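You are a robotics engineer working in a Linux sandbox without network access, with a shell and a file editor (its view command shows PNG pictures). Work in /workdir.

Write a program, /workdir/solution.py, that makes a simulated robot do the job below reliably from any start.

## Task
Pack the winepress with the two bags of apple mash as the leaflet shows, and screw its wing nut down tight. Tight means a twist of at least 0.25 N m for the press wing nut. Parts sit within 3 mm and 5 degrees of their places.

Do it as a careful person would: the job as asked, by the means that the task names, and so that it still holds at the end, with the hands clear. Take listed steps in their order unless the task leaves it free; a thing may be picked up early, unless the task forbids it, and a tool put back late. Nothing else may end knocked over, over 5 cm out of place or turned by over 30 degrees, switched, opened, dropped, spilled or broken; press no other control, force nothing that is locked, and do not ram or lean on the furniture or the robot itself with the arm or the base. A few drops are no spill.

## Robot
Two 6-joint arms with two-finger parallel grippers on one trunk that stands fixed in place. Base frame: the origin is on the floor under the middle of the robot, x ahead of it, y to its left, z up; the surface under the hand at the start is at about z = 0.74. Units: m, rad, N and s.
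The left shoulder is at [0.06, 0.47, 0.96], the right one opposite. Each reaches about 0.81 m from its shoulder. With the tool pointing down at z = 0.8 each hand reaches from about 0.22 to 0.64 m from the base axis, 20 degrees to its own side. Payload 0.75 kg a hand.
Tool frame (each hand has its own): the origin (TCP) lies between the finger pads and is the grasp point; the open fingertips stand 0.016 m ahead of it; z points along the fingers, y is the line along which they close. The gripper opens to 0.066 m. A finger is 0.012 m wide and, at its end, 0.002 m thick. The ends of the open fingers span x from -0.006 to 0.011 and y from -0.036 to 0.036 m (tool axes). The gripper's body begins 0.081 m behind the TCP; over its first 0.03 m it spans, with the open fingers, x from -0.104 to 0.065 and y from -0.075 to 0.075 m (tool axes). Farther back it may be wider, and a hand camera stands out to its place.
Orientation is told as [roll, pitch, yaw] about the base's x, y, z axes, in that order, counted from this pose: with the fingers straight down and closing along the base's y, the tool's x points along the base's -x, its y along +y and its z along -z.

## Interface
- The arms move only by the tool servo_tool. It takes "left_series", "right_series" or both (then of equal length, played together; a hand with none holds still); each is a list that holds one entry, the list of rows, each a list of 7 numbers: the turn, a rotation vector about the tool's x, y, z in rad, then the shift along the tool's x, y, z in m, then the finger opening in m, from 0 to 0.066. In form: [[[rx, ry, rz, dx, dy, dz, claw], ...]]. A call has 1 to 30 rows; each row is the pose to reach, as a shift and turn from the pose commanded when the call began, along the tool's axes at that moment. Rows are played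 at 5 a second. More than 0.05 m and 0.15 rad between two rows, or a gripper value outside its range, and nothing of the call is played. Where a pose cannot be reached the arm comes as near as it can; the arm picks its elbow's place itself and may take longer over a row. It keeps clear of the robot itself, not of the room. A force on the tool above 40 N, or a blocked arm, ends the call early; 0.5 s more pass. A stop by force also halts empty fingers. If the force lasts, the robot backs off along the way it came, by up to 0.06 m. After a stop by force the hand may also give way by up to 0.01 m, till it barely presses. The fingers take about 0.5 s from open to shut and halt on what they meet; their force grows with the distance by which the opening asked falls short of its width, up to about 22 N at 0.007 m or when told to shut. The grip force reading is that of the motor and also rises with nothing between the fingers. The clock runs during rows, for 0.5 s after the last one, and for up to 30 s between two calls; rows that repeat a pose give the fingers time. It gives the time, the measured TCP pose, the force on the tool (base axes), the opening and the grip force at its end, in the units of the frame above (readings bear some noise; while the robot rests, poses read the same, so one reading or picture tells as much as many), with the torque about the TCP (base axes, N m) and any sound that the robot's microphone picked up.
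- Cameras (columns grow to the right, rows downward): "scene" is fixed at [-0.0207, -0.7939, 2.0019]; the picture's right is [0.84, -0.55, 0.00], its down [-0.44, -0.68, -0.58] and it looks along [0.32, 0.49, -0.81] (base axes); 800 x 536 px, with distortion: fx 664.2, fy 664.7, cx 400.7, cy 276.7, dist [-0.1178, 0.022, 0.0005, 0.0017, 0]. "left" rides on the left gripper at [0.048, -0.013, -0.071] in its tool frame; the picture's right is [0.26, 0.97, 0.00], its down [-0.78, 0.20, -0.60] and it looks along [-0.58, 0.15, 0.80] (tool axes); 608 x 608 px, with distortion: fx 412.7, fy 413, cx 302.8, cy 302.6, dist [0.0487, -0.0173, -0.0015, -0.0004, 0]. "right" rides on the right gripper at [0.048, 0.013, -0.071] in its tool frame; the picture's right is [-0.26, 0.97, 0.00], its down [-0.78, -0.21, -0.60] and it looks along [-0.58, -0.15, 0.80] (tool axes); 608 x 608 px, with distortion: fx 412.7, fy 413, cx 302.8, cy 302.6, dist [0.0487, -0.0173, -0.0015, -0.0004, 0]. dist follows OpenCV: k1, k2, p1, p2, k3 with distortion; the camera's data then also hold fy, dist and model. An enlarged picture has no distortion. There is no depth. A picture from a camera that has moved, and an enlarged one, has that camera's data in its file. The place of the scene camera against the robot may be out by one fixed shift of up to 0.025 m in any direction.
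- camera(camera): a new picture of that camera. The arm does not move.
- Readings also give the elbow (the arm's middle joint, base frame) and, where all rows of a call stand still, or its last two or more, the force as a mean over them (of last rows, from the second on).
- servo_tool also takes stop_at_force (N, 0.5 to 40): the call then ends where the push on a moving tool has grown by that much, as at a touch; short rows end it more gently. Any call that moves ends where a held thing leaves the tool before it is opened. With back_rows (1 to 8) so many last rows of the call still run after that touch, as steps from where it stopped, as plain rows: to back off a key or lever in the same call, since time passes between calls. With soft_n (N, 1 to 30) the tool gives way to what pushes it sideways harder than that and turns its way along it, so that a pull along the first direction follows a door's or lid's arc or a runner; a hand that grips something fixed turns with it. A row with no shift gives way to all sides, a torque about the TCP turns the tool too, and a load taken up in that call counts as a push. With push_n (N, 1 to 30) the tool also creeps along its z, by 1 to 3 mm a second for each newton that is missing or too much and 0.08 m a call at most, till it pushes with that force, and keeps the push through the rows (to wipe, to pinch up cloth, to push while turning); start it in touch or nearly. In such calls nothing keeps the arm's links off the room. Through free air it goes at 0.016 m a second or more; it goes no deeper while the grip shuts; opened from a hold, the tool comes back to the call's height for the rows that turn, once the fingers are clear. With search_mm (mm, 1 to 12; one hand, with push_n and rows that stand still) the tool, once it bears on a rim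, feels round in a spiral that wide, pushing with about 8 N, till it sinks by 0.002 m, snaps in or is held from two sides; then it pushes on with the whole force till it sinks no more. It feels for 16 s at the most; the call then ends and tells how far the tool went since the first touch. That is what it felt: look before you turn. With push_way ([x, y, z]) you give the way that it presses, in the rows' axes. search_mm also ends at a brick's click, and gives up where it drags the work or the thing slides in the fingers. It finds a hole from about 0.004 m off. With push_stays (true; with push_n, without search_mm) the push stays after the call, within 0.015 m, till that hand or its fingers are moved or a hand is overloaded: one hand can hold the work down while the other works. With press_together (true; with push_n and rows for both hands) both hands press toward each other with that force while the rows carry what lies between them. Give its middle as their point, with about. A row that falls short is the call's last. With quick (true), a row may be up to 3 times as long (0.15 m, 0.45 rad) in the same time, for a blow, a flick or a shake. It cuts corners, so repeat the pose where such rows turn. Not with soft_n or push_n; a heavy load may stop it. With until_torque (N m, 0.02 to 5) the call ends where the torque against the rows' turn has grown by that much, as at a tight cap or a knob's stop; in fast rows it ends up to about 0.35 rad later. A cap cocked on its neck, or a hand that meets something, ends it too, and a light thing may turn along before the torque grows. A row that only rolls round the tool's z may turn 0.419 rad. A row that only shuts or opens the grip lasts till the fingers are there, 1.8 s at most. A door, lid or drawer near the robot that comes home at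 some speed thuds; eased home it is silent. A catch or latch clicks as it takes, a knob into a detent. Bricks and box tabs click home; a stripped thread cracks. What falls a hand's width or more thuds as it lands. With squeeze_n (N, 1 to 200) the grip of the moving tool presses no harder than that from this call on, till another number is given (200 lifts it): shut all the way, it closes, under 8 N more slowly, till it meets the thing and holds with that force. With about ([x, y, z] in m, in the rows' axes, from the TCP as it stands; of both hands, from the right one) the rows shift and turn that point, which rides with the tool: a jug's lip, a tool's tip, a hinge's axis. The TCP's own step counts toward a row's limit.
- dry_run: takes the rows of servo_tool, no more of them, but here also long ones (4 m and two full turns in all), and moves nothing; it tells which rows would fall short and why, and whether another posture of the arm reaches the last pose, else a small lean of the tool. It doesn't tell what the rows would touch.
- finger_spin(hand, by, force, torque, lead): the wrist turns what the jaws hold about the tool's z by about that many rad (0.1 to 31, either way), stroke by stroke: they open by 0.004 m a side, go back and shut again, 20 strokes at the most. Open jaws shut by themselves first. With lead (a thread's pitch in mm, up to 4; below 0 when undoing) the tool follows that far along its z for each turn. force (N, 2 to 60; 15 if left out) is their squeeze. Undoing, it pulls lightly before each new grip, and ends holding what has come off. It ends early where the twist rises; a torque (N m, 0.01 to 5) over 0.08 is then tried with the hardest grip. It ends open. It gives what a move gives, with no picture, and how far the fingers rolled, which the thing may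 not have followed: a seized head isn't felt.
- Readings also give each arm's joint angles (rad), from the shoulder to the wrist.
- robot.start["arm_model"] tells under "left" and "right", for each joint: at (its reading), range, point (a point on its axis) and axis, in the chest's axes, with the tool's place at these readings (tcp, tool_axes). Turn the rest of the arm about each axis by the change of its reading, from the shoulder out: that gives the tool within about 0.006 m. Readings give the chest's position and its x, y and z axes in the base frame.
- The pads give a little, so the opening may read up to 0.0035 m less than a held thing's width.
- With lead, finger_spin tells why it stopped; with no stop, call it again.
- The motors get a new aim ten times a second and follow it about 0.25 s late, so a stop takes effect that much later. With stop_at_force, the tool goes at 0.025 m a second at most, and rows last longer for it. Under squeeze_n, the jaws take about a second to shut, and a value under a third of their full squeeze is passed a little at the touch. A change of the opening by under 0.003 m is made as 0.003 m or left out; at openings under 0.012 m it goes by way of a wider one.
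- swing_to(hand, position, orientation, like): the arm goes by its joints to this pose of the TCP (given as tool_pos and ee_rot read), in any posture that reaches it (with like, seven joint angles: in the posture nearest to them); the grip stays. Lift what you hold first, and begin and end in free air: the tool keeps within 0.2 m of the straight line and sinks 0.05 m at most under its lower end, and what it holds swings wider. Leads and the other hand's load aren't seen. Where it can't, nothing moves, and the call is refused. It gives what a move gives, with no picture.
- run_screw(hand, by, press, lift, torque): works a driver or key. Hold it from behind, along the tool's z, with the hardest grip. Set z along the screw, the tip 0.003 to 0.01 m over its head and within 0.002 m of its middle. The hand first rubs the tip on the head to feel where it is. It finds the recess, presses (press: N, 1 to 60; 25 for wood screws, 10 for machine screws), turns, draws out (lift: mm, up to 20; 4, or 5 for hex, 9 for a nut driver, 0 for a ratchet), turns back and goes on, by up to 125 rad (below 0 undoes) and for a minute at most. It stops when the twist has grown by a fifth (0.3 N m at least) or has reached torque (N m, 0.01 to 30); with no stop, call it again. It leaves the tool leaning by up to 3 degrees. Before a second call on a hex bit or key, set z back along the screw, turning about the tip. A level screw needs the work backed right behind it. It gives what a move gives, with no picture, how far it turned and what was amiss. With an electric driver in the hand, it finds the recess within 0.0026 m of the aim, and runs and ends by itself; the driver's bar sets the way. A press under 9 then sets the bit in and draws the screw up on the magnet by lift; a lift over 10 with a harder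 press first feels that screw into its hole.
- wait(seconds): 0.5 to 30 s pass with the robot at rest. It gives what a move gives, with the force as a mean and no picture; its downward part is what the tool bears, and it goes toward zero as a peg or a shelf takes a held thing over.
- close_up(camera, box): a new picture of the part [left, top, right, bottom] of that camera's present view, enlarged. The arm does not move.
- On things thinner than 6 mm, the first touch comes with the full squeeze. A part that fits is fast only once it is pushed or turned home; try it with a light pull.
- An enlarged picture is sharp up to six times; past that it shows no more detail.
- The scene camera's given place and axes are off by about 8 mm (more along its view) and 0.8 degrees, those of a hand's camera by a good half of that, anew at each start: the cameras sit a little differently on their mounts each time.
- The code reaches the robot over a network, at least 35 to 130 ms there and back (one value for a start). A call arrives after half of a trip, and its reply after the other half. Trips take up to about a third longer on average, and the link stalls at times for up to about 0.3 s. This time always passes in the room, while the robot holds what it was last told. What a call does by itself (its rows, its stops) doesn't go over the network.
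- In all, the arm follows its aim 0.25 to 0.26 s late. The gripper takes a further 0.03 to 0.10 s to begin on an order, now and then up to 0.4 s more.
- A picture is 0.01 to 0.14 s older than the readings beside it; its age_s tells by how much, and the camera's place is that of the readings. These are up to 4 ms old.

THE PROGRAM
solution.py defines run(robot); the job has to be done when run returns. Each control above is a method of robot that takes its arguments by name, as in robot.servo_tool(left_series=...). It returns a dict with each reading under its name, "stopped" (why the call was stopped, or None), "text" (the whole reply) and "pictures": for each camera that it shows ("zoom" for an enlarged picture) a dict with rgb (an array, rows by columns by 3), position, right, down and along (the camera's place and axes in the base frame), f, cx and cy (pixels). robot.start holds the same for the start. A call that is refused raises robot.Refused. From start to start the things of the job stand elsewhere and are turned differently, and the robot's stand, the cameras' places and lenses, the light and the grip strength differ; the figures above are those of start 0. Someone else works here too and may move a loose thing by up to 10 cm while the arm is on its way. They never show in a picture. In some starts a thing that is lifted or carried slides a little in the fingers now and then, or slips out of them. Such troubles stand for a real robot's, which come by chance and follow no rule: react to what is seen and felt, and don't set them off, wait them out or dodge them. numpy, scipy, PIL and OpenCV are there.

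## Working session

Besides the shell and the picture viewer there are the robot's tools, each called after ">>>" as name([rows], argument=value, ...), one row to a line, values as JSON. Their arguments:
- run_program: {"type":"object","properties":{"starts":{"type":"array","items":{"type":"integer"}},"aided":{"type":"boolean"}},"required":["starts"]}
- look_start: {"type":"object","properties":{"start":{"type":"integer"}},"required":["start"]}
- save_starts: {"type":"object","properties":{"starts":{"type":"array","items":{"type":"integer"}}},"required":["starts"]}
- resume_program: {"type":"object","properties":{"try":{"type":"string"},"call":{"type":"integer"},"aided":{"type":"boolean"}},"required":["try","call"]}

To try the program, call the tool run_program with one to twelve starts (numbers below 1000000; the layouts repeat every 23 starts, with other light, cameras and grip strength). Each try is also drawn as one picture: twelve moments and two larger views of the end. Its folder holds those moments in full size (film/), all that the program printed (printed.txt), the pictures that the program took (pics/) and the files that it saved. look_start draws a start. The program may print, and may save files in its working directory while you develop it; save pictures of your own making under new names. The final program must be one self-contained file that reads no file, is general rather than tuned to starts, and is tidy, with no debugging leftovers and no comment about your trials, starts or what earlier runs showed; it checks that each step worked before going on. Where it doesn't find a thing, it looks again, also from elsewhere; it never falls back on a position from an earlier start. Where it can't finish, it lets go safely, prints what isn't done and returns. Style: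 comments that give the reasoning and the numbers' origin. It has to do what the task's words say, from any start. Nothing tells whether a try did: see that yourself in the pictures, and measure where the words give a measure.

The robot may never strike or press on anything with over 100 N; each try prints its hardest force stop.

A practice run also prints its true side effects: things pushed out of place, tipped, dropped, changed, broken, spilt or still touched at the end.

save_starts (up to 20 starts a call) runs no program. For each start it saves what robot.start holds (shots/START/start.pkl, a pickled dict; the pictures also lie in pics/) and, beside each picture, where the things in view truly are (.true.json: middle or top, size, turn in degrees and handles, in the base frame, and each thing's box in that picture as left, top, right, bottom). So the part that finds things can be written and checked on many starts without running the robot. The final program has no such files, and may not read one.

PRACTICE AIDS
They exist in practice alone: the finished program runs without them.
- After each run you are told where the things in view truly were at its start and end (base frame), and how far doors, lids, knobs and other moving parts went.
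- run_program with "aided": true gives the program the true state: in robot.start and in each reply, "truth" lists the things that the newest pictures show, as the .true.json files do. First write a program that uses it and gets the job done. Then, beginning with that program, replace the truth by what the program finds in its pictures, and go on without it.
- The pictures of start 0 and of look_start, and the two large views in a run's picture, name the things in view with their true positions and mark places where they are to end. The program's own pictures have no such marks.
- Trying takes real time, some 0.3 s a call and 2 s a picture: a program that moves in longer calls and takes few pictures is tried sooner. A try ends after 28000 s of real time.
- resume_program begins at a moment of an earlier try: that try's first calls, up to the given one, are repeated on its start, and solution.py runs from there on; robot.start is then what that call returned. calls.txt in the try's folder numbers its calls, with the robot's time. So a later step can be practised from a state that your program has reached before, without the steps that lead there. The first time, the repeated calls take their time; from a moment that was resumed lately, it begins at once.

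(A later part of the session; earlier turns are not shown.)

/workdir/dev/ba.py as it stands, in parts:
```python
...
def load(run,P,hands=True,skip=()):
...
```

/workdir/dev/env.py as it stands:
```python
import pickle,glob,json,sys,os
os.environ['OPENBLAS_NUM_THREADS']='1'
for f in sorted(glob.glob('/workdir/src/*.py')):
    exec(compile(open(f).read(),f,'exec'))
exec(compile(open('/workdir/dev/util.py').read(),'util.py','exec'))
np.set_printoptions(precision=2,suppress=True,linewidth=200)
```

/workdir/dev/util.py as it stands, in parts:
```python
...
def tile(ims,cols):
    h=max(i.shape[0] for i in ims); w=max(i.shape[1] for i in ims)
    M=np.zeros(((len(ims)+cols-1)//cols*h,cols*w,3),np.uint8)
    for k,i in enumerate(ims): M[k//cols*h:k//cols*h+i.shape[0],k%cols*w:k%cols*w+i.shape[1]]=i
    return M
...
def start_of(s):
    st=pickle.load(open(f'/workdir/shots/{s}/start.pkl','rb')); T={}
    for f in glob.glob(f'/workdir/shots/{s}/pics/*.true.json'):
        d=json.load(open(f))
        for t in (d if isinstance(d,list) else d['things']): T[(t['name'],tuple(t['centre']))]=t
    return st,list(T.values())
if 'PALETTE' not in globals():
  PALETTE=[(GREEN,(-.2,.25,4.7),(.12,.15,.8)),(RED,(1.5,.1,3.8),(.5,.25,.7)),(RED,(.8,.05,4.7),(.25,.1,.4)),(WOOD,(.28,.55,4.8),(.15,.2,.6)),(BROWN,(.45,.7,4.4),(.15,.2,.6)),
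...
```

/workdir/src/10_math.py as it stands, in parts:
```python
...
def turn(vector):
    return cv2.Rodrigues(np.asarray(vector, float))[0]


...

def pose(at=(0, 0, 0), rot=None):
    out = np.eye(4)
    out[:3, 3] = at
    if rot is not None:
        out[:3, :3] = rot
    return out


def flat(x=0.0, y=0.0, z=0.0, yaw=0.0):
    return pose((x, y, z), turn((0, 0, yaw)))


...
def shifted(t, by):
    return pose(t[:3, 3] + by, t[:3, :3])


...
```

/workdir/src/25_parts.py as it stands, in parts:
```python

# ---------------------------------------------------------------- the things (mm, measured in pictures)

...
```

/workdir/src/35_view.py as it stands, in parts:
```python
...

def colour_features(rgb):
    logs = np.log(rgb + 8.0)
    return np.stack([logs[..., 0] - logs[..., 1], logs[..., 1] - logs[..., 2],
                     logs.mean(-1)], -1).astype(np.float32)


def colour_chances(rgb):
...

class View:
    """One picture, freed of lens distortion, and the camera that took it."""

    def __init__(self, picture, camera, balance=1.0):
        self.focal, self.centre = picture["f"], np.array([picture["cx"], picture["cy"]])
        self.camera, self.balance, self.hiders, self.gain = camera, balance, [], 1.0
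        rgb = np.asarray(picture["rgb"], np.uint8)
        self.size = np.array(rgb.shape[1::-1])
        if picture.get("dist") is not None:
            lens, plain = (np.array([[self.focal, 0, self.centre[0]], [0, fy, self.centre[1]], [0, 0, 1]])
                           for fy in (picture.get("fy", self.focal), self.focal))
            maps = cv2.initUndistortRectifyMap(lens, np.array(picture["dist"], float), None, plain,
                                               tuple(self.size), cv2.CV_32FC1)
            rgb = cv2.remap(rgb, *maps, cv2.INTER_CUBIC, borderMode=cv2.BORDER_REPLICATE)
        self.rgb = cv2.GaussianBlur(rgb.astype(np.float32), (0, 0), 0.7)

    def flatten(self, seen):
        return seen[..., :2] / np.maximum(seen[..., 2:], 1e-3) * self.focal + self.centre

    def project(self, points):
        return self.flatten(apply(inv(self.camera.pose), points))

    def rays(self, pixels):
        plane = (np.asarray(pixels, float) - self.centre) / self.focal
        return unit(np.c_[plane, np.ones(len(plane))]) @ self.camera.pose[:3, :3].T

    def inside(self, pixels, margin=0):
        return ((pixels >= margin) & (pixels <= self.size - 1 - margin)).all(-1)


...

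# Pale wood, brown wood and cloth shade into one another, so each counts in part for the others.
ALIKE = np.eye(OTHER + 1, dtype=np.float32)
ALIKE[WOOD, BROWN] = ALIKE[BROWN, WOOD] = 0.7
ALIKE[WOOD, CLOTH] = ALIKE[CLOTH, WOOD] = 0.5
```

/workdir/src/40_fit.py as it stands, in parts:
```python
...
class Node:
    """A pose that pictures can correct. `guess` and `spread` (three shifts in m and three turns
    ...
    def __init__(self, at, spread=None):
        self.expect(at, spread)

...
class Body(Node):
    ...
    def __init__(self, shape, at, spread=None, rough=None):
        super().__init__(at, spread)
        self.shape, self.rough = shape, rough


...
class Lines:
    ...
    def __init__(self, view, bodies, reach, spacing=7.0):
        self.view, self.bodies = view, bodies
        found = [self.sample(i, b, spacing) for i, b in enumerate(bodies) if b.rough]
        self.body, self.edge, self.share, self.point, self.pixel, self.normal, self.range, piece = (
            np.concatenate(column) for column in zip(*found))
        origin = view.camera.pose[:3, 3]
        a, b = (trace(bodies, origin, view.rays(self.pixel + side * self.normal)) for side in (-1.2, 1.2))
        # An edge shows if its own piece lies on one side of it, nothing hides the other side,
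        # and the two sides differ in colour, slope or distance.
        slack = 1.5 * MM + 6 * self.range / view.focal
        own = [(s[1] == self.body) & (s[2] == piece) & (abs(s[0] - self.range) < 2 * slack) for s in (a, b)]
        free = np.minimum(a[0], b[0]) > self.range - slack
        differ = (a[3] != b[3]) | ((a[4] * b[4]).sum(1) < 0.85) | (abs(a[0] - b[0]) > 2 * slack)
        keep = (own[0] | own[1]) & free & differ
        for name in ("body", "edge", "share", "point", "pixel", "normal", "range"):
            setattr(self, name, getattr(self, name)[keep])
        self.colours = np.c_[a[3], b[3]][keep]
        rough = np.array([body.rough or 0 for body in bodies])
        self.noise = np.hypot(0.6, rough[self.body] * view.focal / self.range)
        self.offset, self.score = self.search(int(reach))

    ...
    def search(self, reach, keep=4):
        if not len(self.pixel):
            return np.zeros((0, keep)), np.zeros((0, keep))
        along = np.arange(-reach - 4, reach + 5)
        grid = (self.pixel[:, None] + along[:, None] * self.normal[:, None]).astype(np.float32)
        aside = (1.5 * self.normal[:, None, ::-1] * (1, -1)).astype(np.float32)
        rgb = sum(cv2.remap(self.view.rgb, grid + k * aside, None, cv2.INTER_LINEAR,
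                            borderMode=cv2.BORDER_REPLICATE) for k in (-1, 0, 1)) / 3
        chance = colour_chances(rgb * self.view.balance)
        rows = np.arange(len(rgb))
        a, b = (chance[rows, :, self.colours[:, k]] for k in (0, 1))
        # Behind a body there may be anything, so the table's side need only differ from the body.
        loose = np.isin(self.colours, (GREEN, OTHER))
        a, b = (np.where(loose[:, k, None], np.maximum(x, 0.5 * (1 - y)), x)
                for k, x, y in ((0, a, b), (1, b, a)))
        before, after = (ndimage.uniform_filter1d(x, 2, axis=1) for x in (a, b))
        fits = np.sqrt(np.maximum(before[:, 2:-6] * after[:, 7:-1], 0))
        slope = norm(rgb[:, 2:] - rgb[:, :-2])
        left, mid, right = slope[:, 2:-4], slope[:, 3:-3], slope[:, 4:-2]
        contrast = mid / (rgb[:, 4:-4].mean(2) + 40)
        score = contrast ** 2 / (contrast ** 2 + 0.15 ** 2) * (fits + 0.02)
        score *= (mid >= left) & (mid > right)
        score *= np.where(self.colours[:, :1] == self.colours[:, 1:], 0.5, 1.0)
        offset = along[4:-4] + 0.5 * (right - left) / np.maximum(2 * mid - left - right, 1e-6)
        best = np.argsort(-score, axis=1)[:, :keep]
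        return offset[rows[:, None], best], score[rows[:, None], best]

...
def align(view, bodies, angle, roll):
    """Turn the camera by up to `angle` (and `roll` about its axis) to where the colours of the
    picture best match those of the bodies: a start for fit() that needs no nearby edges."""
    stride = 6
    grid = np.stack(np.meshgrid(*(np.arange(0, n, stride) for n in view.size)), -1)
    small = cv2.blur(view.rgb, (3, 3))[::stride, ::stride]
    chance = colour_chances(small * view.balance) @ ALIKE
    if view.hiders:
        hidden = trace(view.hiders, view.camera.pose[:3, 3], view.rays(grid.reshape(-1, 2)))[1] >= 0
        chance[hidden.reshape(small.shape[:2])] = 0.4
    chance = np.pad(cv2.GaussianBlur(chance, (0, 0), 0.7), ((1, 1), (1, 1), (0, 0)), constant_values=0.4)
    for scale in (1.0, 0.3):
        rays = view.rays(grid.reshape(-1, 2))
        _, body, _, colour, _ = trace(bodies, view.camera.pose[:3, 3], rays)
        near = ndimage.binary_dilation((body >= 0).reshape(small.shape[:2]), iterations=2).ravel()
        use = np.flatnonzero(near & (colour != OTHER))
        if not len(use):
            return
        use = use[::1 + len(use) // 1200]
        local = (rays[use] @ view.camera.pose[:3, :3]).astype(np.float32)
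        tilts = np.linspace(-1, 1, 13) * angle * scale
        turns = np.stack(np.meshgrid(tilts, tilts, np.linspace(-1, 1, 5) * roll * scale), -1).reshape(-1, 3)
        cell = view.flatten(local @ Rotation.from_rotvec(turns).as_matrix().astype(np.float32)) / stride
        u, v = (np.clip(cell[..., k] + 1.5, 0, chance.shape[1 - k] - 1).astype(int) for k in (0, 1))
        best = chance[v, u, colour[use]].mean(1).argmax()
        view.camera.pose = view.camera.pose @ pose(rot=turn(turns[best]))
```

View /workdir/v/m.png

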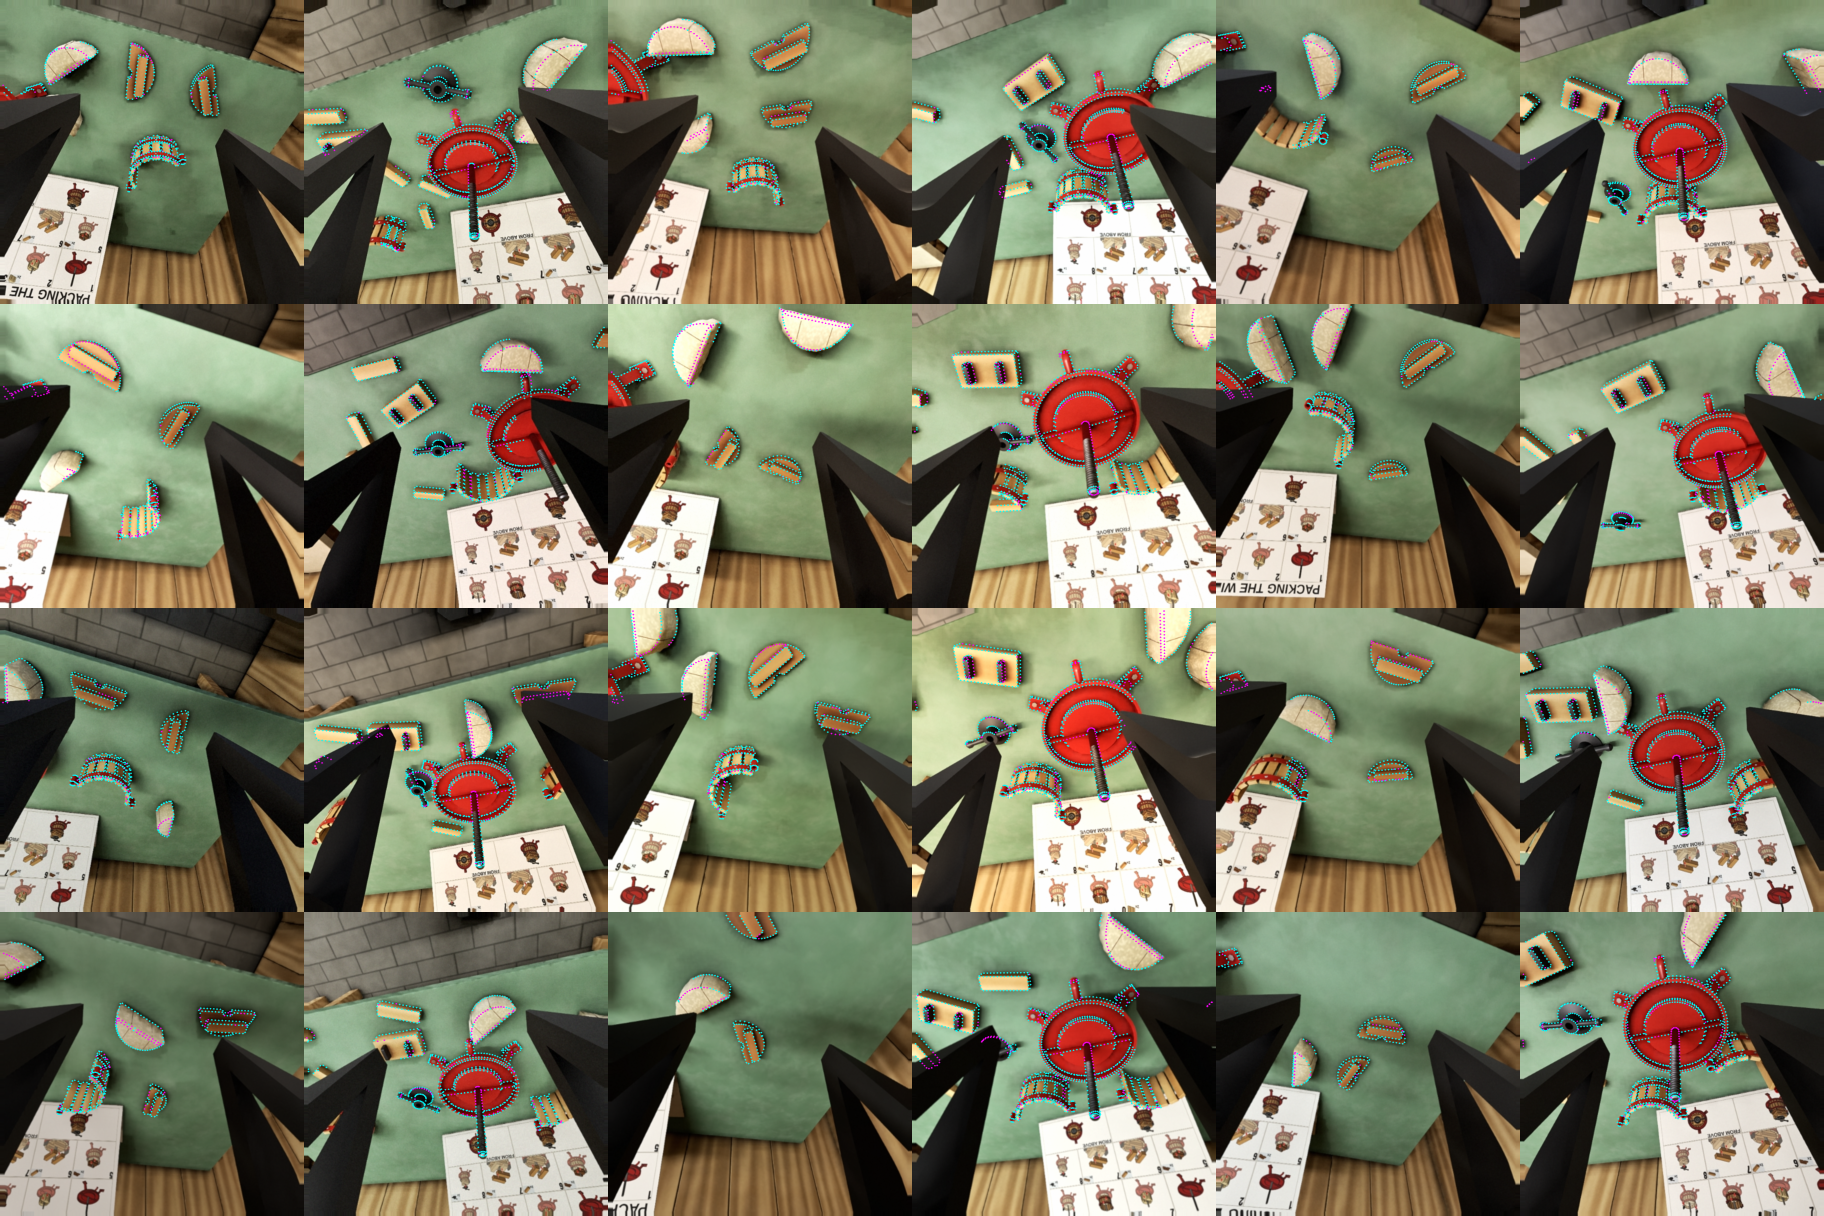

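```bash
cd /workdir; cat > /tmp/a.py <<'E'
exec(open('/workdir/dev/env.py').read())
data=pickle.load(open('dev/colours.pkl','rb'))
REF=np.array([140,163,126.])
def em(X,K,it=40):
    r=np.random.default_rng(0); o=np.argsort(X[:,2]); R=np.zeros((len(X),K)); R[o,np.arange(len(X))*K//len(X)]=1
    for _ in range(it):
        w=R.mean(0); mu=(R.T@X)/R.sum(0)[:,None]; S=[((X-m).T*R[:,k])@(X-m)/R[:,k].sum()+np.diag([.02,.02,.05])**2 for k,m in enumerate(mu)]
        D=dens(X,w,mu,S); R=D/(D.sum(1,keepdims=True)+.01)
    return w,mu,S
def dens(X,w,mu,S): return np.stack([a*np.exp(-.5*(((X-m)@np.linalg.inv(s))*(X-m)).sum(1))/np.sqrt(np.linalg.det(s)*248) for a,m,s in zip(w,mu,S)],1)
for mode in ('none','chroma','half','full'):
    X={k:[] for k in range(6)}
    for tag,k,gm,px in data:
        g=REF/gm; b=np.exp(np.log(g).mean())
        g={'none':1,'chroma':g/b,'half':g/b**.5,'full':g}[mode]
        X[k].append(colour_features(px*g))
    X={k:np.vstack(v).astype(float) for k,v in X.items()}
    M={k:em(X[k][::max(1,len(X[k])//8000)],3) for k in X}
    print(mode)
    for k in X:
        D=np.stack([dens(X[k],*M[c]).sum(1) for c in range(6)]+[np.full(len(X[k]),.01)],1); D/=D.sum(1,keepdims=True)
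        print(' ',k,len(X[k]),D.mean(0))
    if mode=='half':
        for k in M:
            for w,m,s in zip(*M[k]): sd=np.sqrt(np.diag(s)); print(k,round(w,2),m,sd,(s/np.outer(sd,sd))[[0,0,1],[1,2,2]])
        im=np.full((2,500,700,3),255,np.uint8); col=[(0,160,0),(0,0,255),(0,200,255),(20,70,140),(255,150,0),(0,0,0)]
        for k in X:
            for f in X[k][np.random.permutation(len(X[k]))[:3000]]:
                for j in (0,1): cv2.circle(im[j],(int(200+f[j]*280),int((6-f[2])*130)),1,col[k],-1)
        cv2.imwrite('v/m.png',np.hstack(im))
E
python3 /tmp/a.py
```

```text
none
  0 36000 [0.97 0.   0.   0.   0.   0.03 0.  ]
  1 31172 [0.   0.91 0.   0.   0.   0.06 0.02]
  2 32458 [0.   0.   0.69 0.15 0.14 0.01 0.01]
  3 22513 [0.   0.   0.15 0.83 0.   0.02 0.01]
  4 31922 [0.   0.   0.12 0.   0.86 0.02 0.  ]
  5 21779 [0.   0.03 0.   0.   0.01 0.92 0.03]
chroma
  0 36000 [0.97 0.   0.   0.   0.   0.03 0.  ]
  1 31172 [0.   0.91 0.   0.01 0.   0.06 0.02]
  2 32458 [0.   0.   0.72 0.17 0.09 0.01 0.01]
  3 22513 [0.   0.   0.17 0.81 0.   0.01 0.01]
  4 31922 [0.   0.   0.08 0.   0.89 0.02 0.  ]
  5 21779 [0.01 0.04 0.   0.   0.02 0.9  0.02]
half
  0 36000 [0.97 0.   0.   0.   0.   0.03 0.  ]
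  1 31172 [0.   0.92 0.   0.01 0.   0.05 0.02]
  2 32458 [0.   0.   0.71 0.19 0.09 0.01 0.01]
  3 22513 [0.   0.   0.18 0.79 0.   0.01 0.01]
  4 31922 [0.   0.   0.07 0.   0.91 0.02 0.  ]
  5 21779 [0.02 0.04 0.   0.   0.01 0.9  0.02]
0 0.02 [0.05 0.15 4.37] [0.07 0.07 0.42] [-0.64  0.14 -0.36]
0 0.06 [-0.16  0.29  4.48] [0.04 0.05 0.24] [ 0.08 -0.31 -0.28]
0 0.91 [-0.14  0.24  5.02] [0.03 0.04 0.15] [-0.48  0.39 -0.59]
1 0.2 [1.82 0.29 3.48] [0.26 0.12 0.27] [-0.51 -0.62  0.61]
1 0.59 [1.46 0.26 4.14] [0.16 0.06 0.23] [ 0.3  -0.72 -0.34]
1 0.15 [0.95 0.32 4.24] [0.33 0.17 0.41] [ 0.41 -0.74 -0.68]
2 0.15 [0.35 0.65 4.2 ] [0.13 0.16 0.41] [ 0.72 -0.71 -0.76]
2 0.29 [0.3  0.52 4.81] [0.08 0.08 0.26] [ 0.65 -0.71 -0.69]
2 0.54 [0.14 0.36 5.24] [0.09 0.08 0.13] [ 0.68 -0.46 -0.67]
3 0.17 [0.52 0.74 4.03] [0.12 0.14 0.3 ] [ 0.64 -0.71 -0.57]
3 0.43 [0.48 0.58 4.47] [0.06 0.08 0.23] [ 0.27 -0.48 -0.49]
3 0.38 [0.37 0.56 4.82] [0.08 0.07 0.18] [ 0.32 -0.48 -0.59]
4 0.09 [0.14 0.31 4.65] [0.06 0.11 0.28] [ 0.74 -0.35 -0.65]
4 0.18 [0.11 0.26 5.08] [0.05 0.06 0.17] [ 0.42 -0.31 -0.49]
4 0.72 [0.07 0.2  5.33] [0.05 0.05 0.11] [ 0.31 -0.21 -0.59]
5 0.07 [1.4  0.21 3.17] [0.6  0.14 0.2 ] [-0.79  0.17 -0.17]
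5 0.24 [0.15 0.19 3.5 ] [0.16 0.11 0.61] [0.08 0.03 0.03]
5 0.66 [0.06 0.09 4.2 ] [0.05 0.05 0.43] [-0.27 -0.23 -0.32]
full
  0 36000 [0.97 0.   0.   0.   0.   0.02 0.  ]
  1 31172 [0.   0.92 0.   0.   0.   0.05 0.02]
  2 32458 [0.   0.   0.68 0.2  0.09 0.01 0.01]
  3 22513 [0.   0.   0.2  0.78 0.   0.01 0.01]
  4 31922 [0.01 0.   0.08 0.   0.9  0.01 0.  ]
  5 21779 [0.01 0.03 0.   0.   0.01 0.92 0.03]
```

View /workdir/v/m.png

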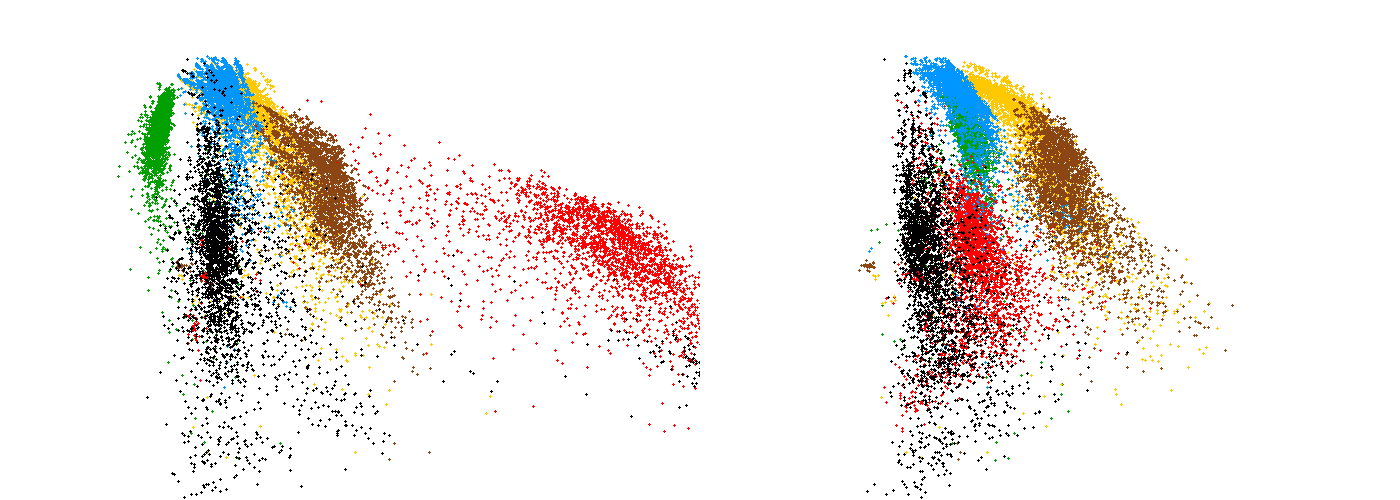

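```bash
cd /workdir; cat > /tmp/a.py <<'E'
exec(open('/workdir/dev/env.py').read())
data=pickle.load(open('dev/colours.pkl','rb'))
X={k:colour_features(np.vstack([d[3] for d in data if d[1]==k])).astype(float) for k in range(6)}
X[0]=X[0][X[0][:,0]<-.03]; X[1]=X[1][X[1][:,0]>.6]; X[5]=X[5][(X[5][:,0]<.35)&(X[5][:,0]>-.1)]
for k in X:
    print(k,np.percentile(X[k][:,2],[1,10,50,90,99]))
    for b in np.arange(2.6,5.6,.3):
        m=abs(X[k][:,2]-b)<.15
        if m.sum()>40:
            p=np.percentile(X[k][m,:2],[10,50,90],axis=0); print('   %.1f %.3f'%(b,m.mean()),p[1],(p[2]-p[0])/2.56)
E
python3 /tmp/a.py
```

```text
0 [4.05 4.68 5.01 5.25 5.4 ]
   3.5 0.003 [-0.1   0.33] [0.05 0.21]
   3.8 0.004 [-0.15  0.36] [0.05 0.1 ]
   4.1 0.009 [-0.17  0.31] [0.05 0.06]
   4.4 0.034 [-0.18  0.29] [0.04 0.04]
   4.7 0.198 [-0.18  0.27] [0.04 0.03]
   5.0 0.506 [-0.15  0.24] [0.04 0.04]
   5.3 0.241 [-0.1   0.19] [0.03 0.04]
1 [2.95 3.42 4.07 4.44 4.73]
   2.6 0.002 [1.64 0.02] [0.26 0.04]
   2.9 0.018 [2.02 0.09] [0.23 0.08]
   3.2 0.060 [1.91 0.23] [0.28 0.12]
   3.5 0.112 [1.77 0.31] [0.28 0.13]
   3.8 0.201 [1.6  0.31] [0.2  0.11]
   4.1 0.315 [1.49 0.26] [0.16 0.08]
   4.4 0.249 [1.35 0.25] [0.18 0.07]
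   4.7 0.040 [0.99 0.21] [0.2  0.08]
   5.0 0.004 [0.69 0.11] [0.09 0.06]
2 [3.29 4.19 5.09 5.39 5.51]
   2.6 0.001 [0.01 0.14] [0.24 0.14]
   2.9 0.003 [0.62 0.58] [0.35 0.28]
   3.2 0.008 [0.5  0.78] [0.26 0.39]
   3.5 0.017 [0.42 0.82] [0.15 0.19]
   3.8 0.030 [0.41 0.73] [0.13 0.25]
   4.1 0.055 [0.38 0.67] [0.08 0.1 ]
   4.4 0.078 [0.35 0.59] [0.07 0.09]
   4.7 0.134 [0.31 0.53] [0.06 0.07]
   5.0 0.241 [0.23 0.45] [0.06 0.08]
   5.3 0.393 [0.14 0.34] [0.05 0.08]
3 [3.43 3.97 4.55 4.95 5.21]
   3.2 0.005 [0.66 0.83] [0.08 0.16]
   3.5 0.024 [0.6  0.85] [0.1  0.16]
   3.8 0.065 [0.54 0.72] [0.24 0.38]
   4.1 0.134 [0.51 0.67] [0.07 0.11]
   4.4 0.268 [0.48 0.59] [0.06 0.08]
   4.7 0.316 [0.42 0.57] [0.05 0.06]
   5.0 0.165 [0.35 0.54] [0.06 0.07]
   5.3 0.021 [0.24 0.4 ] [0.05 0.05]
4 [4.15 4.82 5.29 5.46 5.54]
   3.8 0.003 [0.19 0.28] [0.11 0.2 ]
   4.1 0.011 [0.15 0.46] [0.1  0.19]
   4.4 0.029 [0.11 0.32] [0.09 0.13]
   4.7 0.065 [0.11 0.29] [0.05 0.06]
   5.0 0.171 [0.1  0.28] [0.04 0.06]
   5.3 0.612 [0.08 0.2 ] [0.03 0.05]
5 [2.41 3.31 4.1  4.72 5.33]
   2.6 0.022 [0.08 0.12] [0.11 0.09]
   2.9 0.022 [0.1  0.14] [0.11 0.11]
   3.2 0.051 [0.13 0.16] [0.12 0.12]
   3.5 0.104 [0.11 0.14] [0.1  0.11]
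   3.8 0.163 [0.09 0.1 ] [0.08 0.08]
   4.1 0.251 [0.08 0.08] [0.06 0.06]
   4.4 0.205 [0.06 0.06] [0.06 0.06]
   4.7 0.103 [0.05 0.05] [0.06 0.06]
   5.0 0.045 [0.05 0.05] [0.05 0.05]
   5.3 0.014 [0.04 0.02] [0.05 0.02]
```

```bash
cd /workdir; cat > /tmp/a.py <<'E'
exec(open('/workdir/dev/env.py').read())
C=pickle.load(open('dev/scenecams.pkl','rb')); ims=[]
for s in range(20):
    st,T=start_of(s); v=View(st['pictures']['scene'],Node(C[s]))
    x,y=np.meshgrid(np.arange(1.15,-.3,-.005),np.arange(.9,-1.1,-.005),indexing='ij')
    p=v.project(np.stack([x,y,x*0+TABLE],-1)).astype(np.float32)
    im=cv2.remap(v.rgb,p,None,cv2.INTER_LINEAR)
    f=colour_features(im); g=ndimage.binary_opening((f[...,0]<-.04)&(f[...,1]>.1),iterations=2)
    print(s,np.percentile(x[g],[.05,99.95]),np.percentile(y[g],[.05,99.95]))
    im=im[...,::-1].astype(np.uint8).copy(); cv2.putText(im,str(s),(5,20),0,.7,(0,255,255),2); ims.append(im)
cv2.imwrite('v/m.png',tile([ims[i] for i in (0,1,2,5,7,10,11,14,15,16,18,19)],4))
E
python3 /tmp/a.py
```

```text
0 [0.28 1.02] [-0.78  0.57]
1 [0.23 0.97] [-0.73  0.62]
2 [0.22 0.97] [-0.78  0.58]
3 [0.28 1.02] [-0.74  0.58]
4 [0.23 0.97] [-0.83  0.52]
5 [0.28 1.02] [-0.68  0.67]
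6 [0.33 1.07] [-0.78  0.58]
7 [0.23 0.96] [-0.83  0.52]
8 [0.28 1.02] [-0.83  0.52]
9 [0.33 1.07] [-0.78  0.57]
10 [0.23 0.97] [-0.78  0.57]
11 [0.23 0.97] [-0.83  0.52]
12 [0.28 1.02] [-0.77  0.57]
13 [0.28 1.02] [-0.78  0.57]
14 [0.23 0.97] [-0.73  0.62]
15 [0.23 0.97] [-0.79  0.56]
16 [0.28 1.02] [-0.68  0.67]
17 [0.28 1.02] [-0.78  0.57]
18 [0.23 0.97] [-0.73  0.63]
19 [0.28 1.02] [-0.78  0.57]
```

View /workdir/v/m.png

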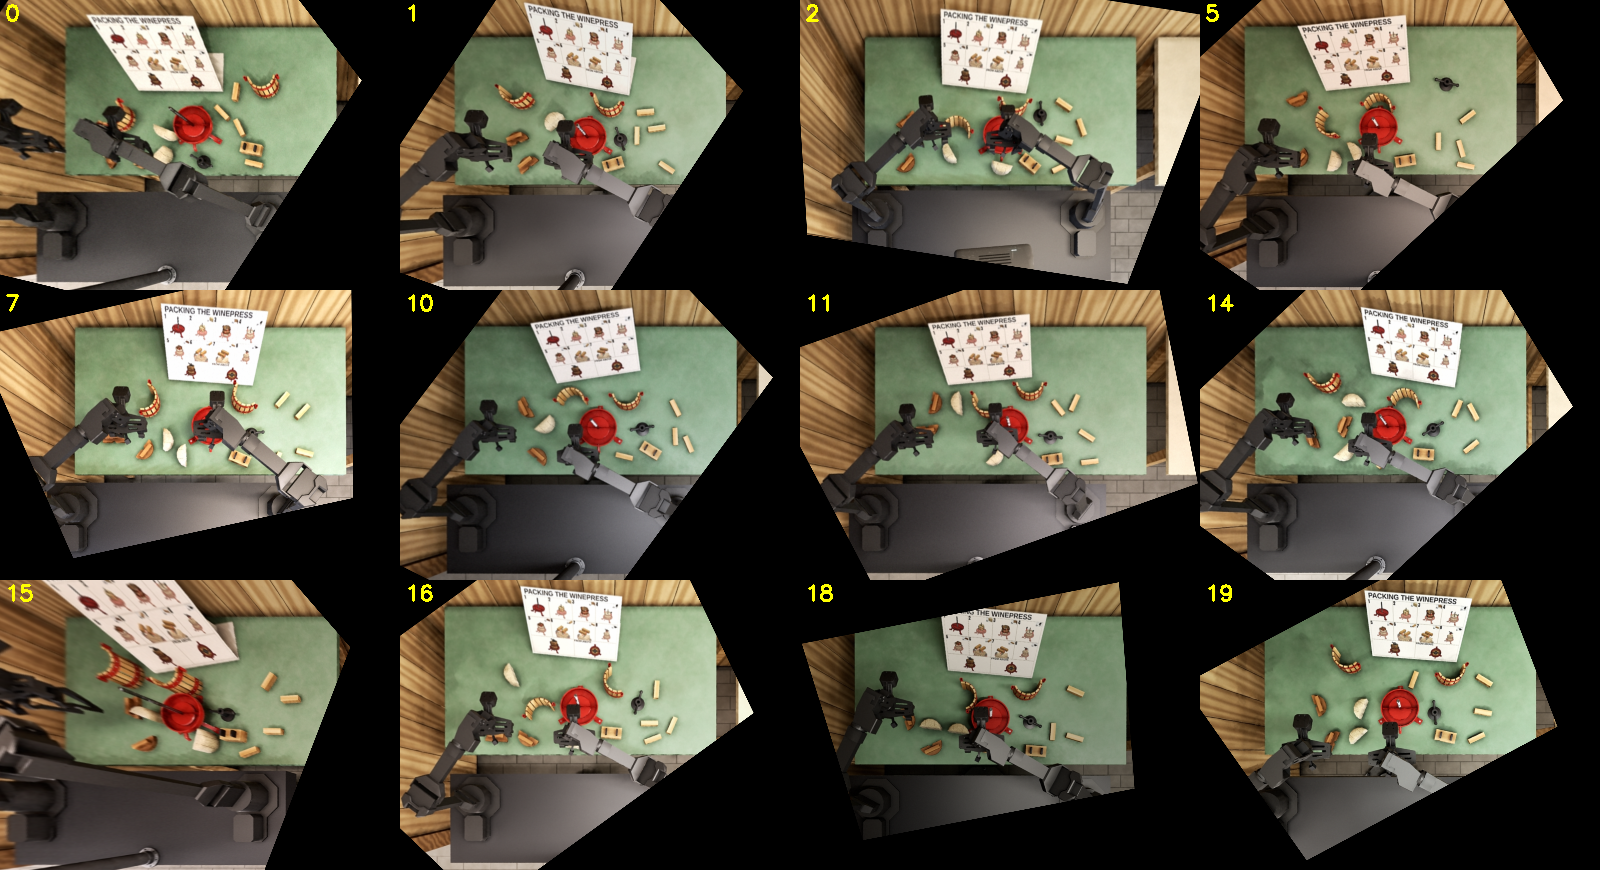

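```bash
cd /workdir; python3 - <<'E'
import re
s=open('src/10_math.py').read()
s=s.replace('''def pose(at=(0, 0, 0), rot=None):
    out = np.eye(4)
    out[:3, 3] = at
    if rot is not None:
        out[:3, :3] = rot
    return out
''','''def about(axis, angle):
    """Rotations about x, y or z (axis 0, 1, 2) for an array of angles."""
    out, i, j = np.zeros(np.shape(angle) + (3, 3)), (axis + 1) % 3, (axis + 2) % 3
    out[..., axis, axis] = 1
    out[..., i, i] = out[..., j, j] = np.cos(angle)
    out[..., j, i], out[..., i, j] = np.sin(angle), -np.sin(angle)
    return out


def pose(at=(0, 0, 0), rot=np.eye(3)):
    out = np.zeros(np.shape(at)[:-1] + (4, 4))
    out[..., :3, :3], out[..., :3, 3], out[..., 3, 3] = rot, at, 1
    return out
''').replace("return pose((x, y, z), turn((0, 0, yaw)))","return pose((x, y, z), about(2, yaw))")
s=s.replace('''    return pose(t[:3, 3] + by, t[:3, :3])''','''    return pose(t[..., :3, 3] + by, t[..., :3, :3])''')
open('src/10_math.py','w').write(s)
s=open('src/35_view.py').read()
a=s.index('def colour_features'); b=s.index('class View')
s=s[:a]+'''def colour_table():
    """The chance of each colour class for every RGB value, in steps of 4. Each class has its
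    usual log(R/G) and log(G/B), and how common it is, at four levels of log brightness."""
    levels = (3.0, 4.0, 4.7, 5.3)
    palette = {GREEN: ((-0.17, -0.17, -0.17, -0.10), (0.33, 0.32, 0.27, 0.19), (0.1, 0.6, 2.0, 2.0), 0.8),
               RED: ((1.85, 1.50, 1.05, 0.65), (0.15, 0.28, 0.21, 0.10), (2.0, 2.0, 2.0, 0.3), 3.0),
               WOOD: ((0.50, 0.39, 0.31, 0.14), (0.80, 0.68, 0.53, 0.34), (0.3, 0.7, 1.0, 1.5), 1.1),
               BROWN: ((0.68, 0.52, 0.42, 0.26), (0.85, 0.69, 0.57, 0.44), (0.3, 1.0, 1.2, 0.4), 1.1),
               CLOTH: ((0.18, 0.14, 0.11, 0.08), (0.45, 0.36, 0.29, 0.19), (0.0, 0.1, 0.7, 1.5), 1.0),
               BLACK: ((0.10, 0.08, 0.05, 0.04), (0.13, 0.09, 0.05, 0.02), (1.5, 1.5, 0.7, 0.1), 1.0)}
    logs = np.log(np.indices((64, 64, 64), np.float32) * 4 + 9.5)
    bright = logs.mean(0)
    spread = np.interp(bright, levels, (0.16, 0.09, 0.065, 0.05))
    density = np.full((64, 64, 64, OTHER + 1), 2e-3, np.float32)
    for colour, (red, yellow, common, wider) in palette.items():
        red, yellow, common = (np.interp(bright, levels, row) for row in (red, yellow, common))
        miss = ((logs[0] - logs[1] - red) / wider) ** 2 + ((logs[1] - logs[2] - yellow) / 1.25) ** 2
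        density[..., colour] += common * np.exp(-0.5 * miss / spread ** 2)
    return density / density.sum(-1, keepdims=True)


COLOURS = colour_table()
# Pale wood, brown wood and cloth shade into one another, so each counts in part for the others.
ALIKE = np.eye(OTHER + 1, dtype=np.float32)
ALIKE[WOOD, BROWN] = ALIKE[BROWN, WOOD] = 0.7
ALIKE[WOOD, CLOTH] = ALIKE[CLOTH, WOOD] = 0.6


def colour_chances(rgb):
    index = rgb.astype(np.uint8) >> 2
    return COLOURS[index[..., 0], index[..., 1], index[..., 2]]


'''+s[b:s.index("\n\n# Pale wood")]
s=s.replace("def __init__(self, picture, camera, balance=1.0):","def __init__(self, picture, camera):").replace("self.camera, self.balance, self.hiders, self.gain = camera, balance, [], 1.0","self.camera, self.hiders, self.gain = camera, [], 1.0")
open('src/35_view.py','w').write(s)
s=open('src/40_fit.py').read()
s=s.replace("rgb * self.view.balance","rgb").replace("small * view.balance","small")
s=s.replace('''        keep = (own[0] | own[1]) & free & differ
''','''        folds = (a[3] == CLOTH) & (b[3] == CLOTH)
        keep = (own[0] | own[1]) & free & differ & ~folds
''')
open('src/40_fit.py','w').write(s)
s=open('dev/util.py').read()
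s=s[:s.index("if 'PALETTE'")]+'''def colour_features(rgb):
    logs = np.log(rgb + 8.0)
    return np.stack([logs[..., 0] - logs[..., 1], logs[..., 1] - logs[..., 2], logs.mean(-1)], -1).astype(np.float32)
PAINT=np.array([(60,160,60),(0,0,255),(0,220,255),(20,70,140),(255,230,200),(0,0,0),(255,0,255)],np.float32)
def paint(v): return (colour_chances(v.rgb)@PAINT).astype(np.uint8)
'''
open('dev/util.py','w').write(s)
E
cat > /tmp/a.py <<'E'
exec(open('/workdir/dev/env.py').read())
data=pickle.load(open('dev/colours.pkl','rb'))
for k in range(6):
    m=[colour_chances(d[3]).mean(0) for d in data if d[1]==k]; print(k,np.mean(m,0),np.percentile((np.array(m)@ALIKE)[:,k],[0,10]))
ims=[]
for s,c in ((3,'scene'),(18,'scene'),(15,'scene'),(7,'right'),(3,'left'),(2,'right')):
    st,T=start_of(s); ims.append(paint(View(st['pictures'][c],None))[:,-650:])
cv2.imwrite('v/m.png',tile(ims,3))
E
python3 /tmp/a.py
```

```text
0 [0.96 0.   0.   0.   0.01 0.02 0.  ] [0.7  0.91]
1 [0.01 0.9  0.01 0.02 0.01 0.04 0.01] [0.29 0.74]
2 [0.01 0.   0.63 0.21 0.14 0.01 0.  ] [0.7  0.76]
3 [0.   0.   0.24 0.72 0.01 0.02 0.  ] [0.54 0.84]
4 [0.01 0.   0.11 0.   0.83 0.04 0.  ] [0.58 0.79]
5 [0.03 0.07 0.02 0.01 0.05 0.81 0.01] [0.43 0.68]
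```

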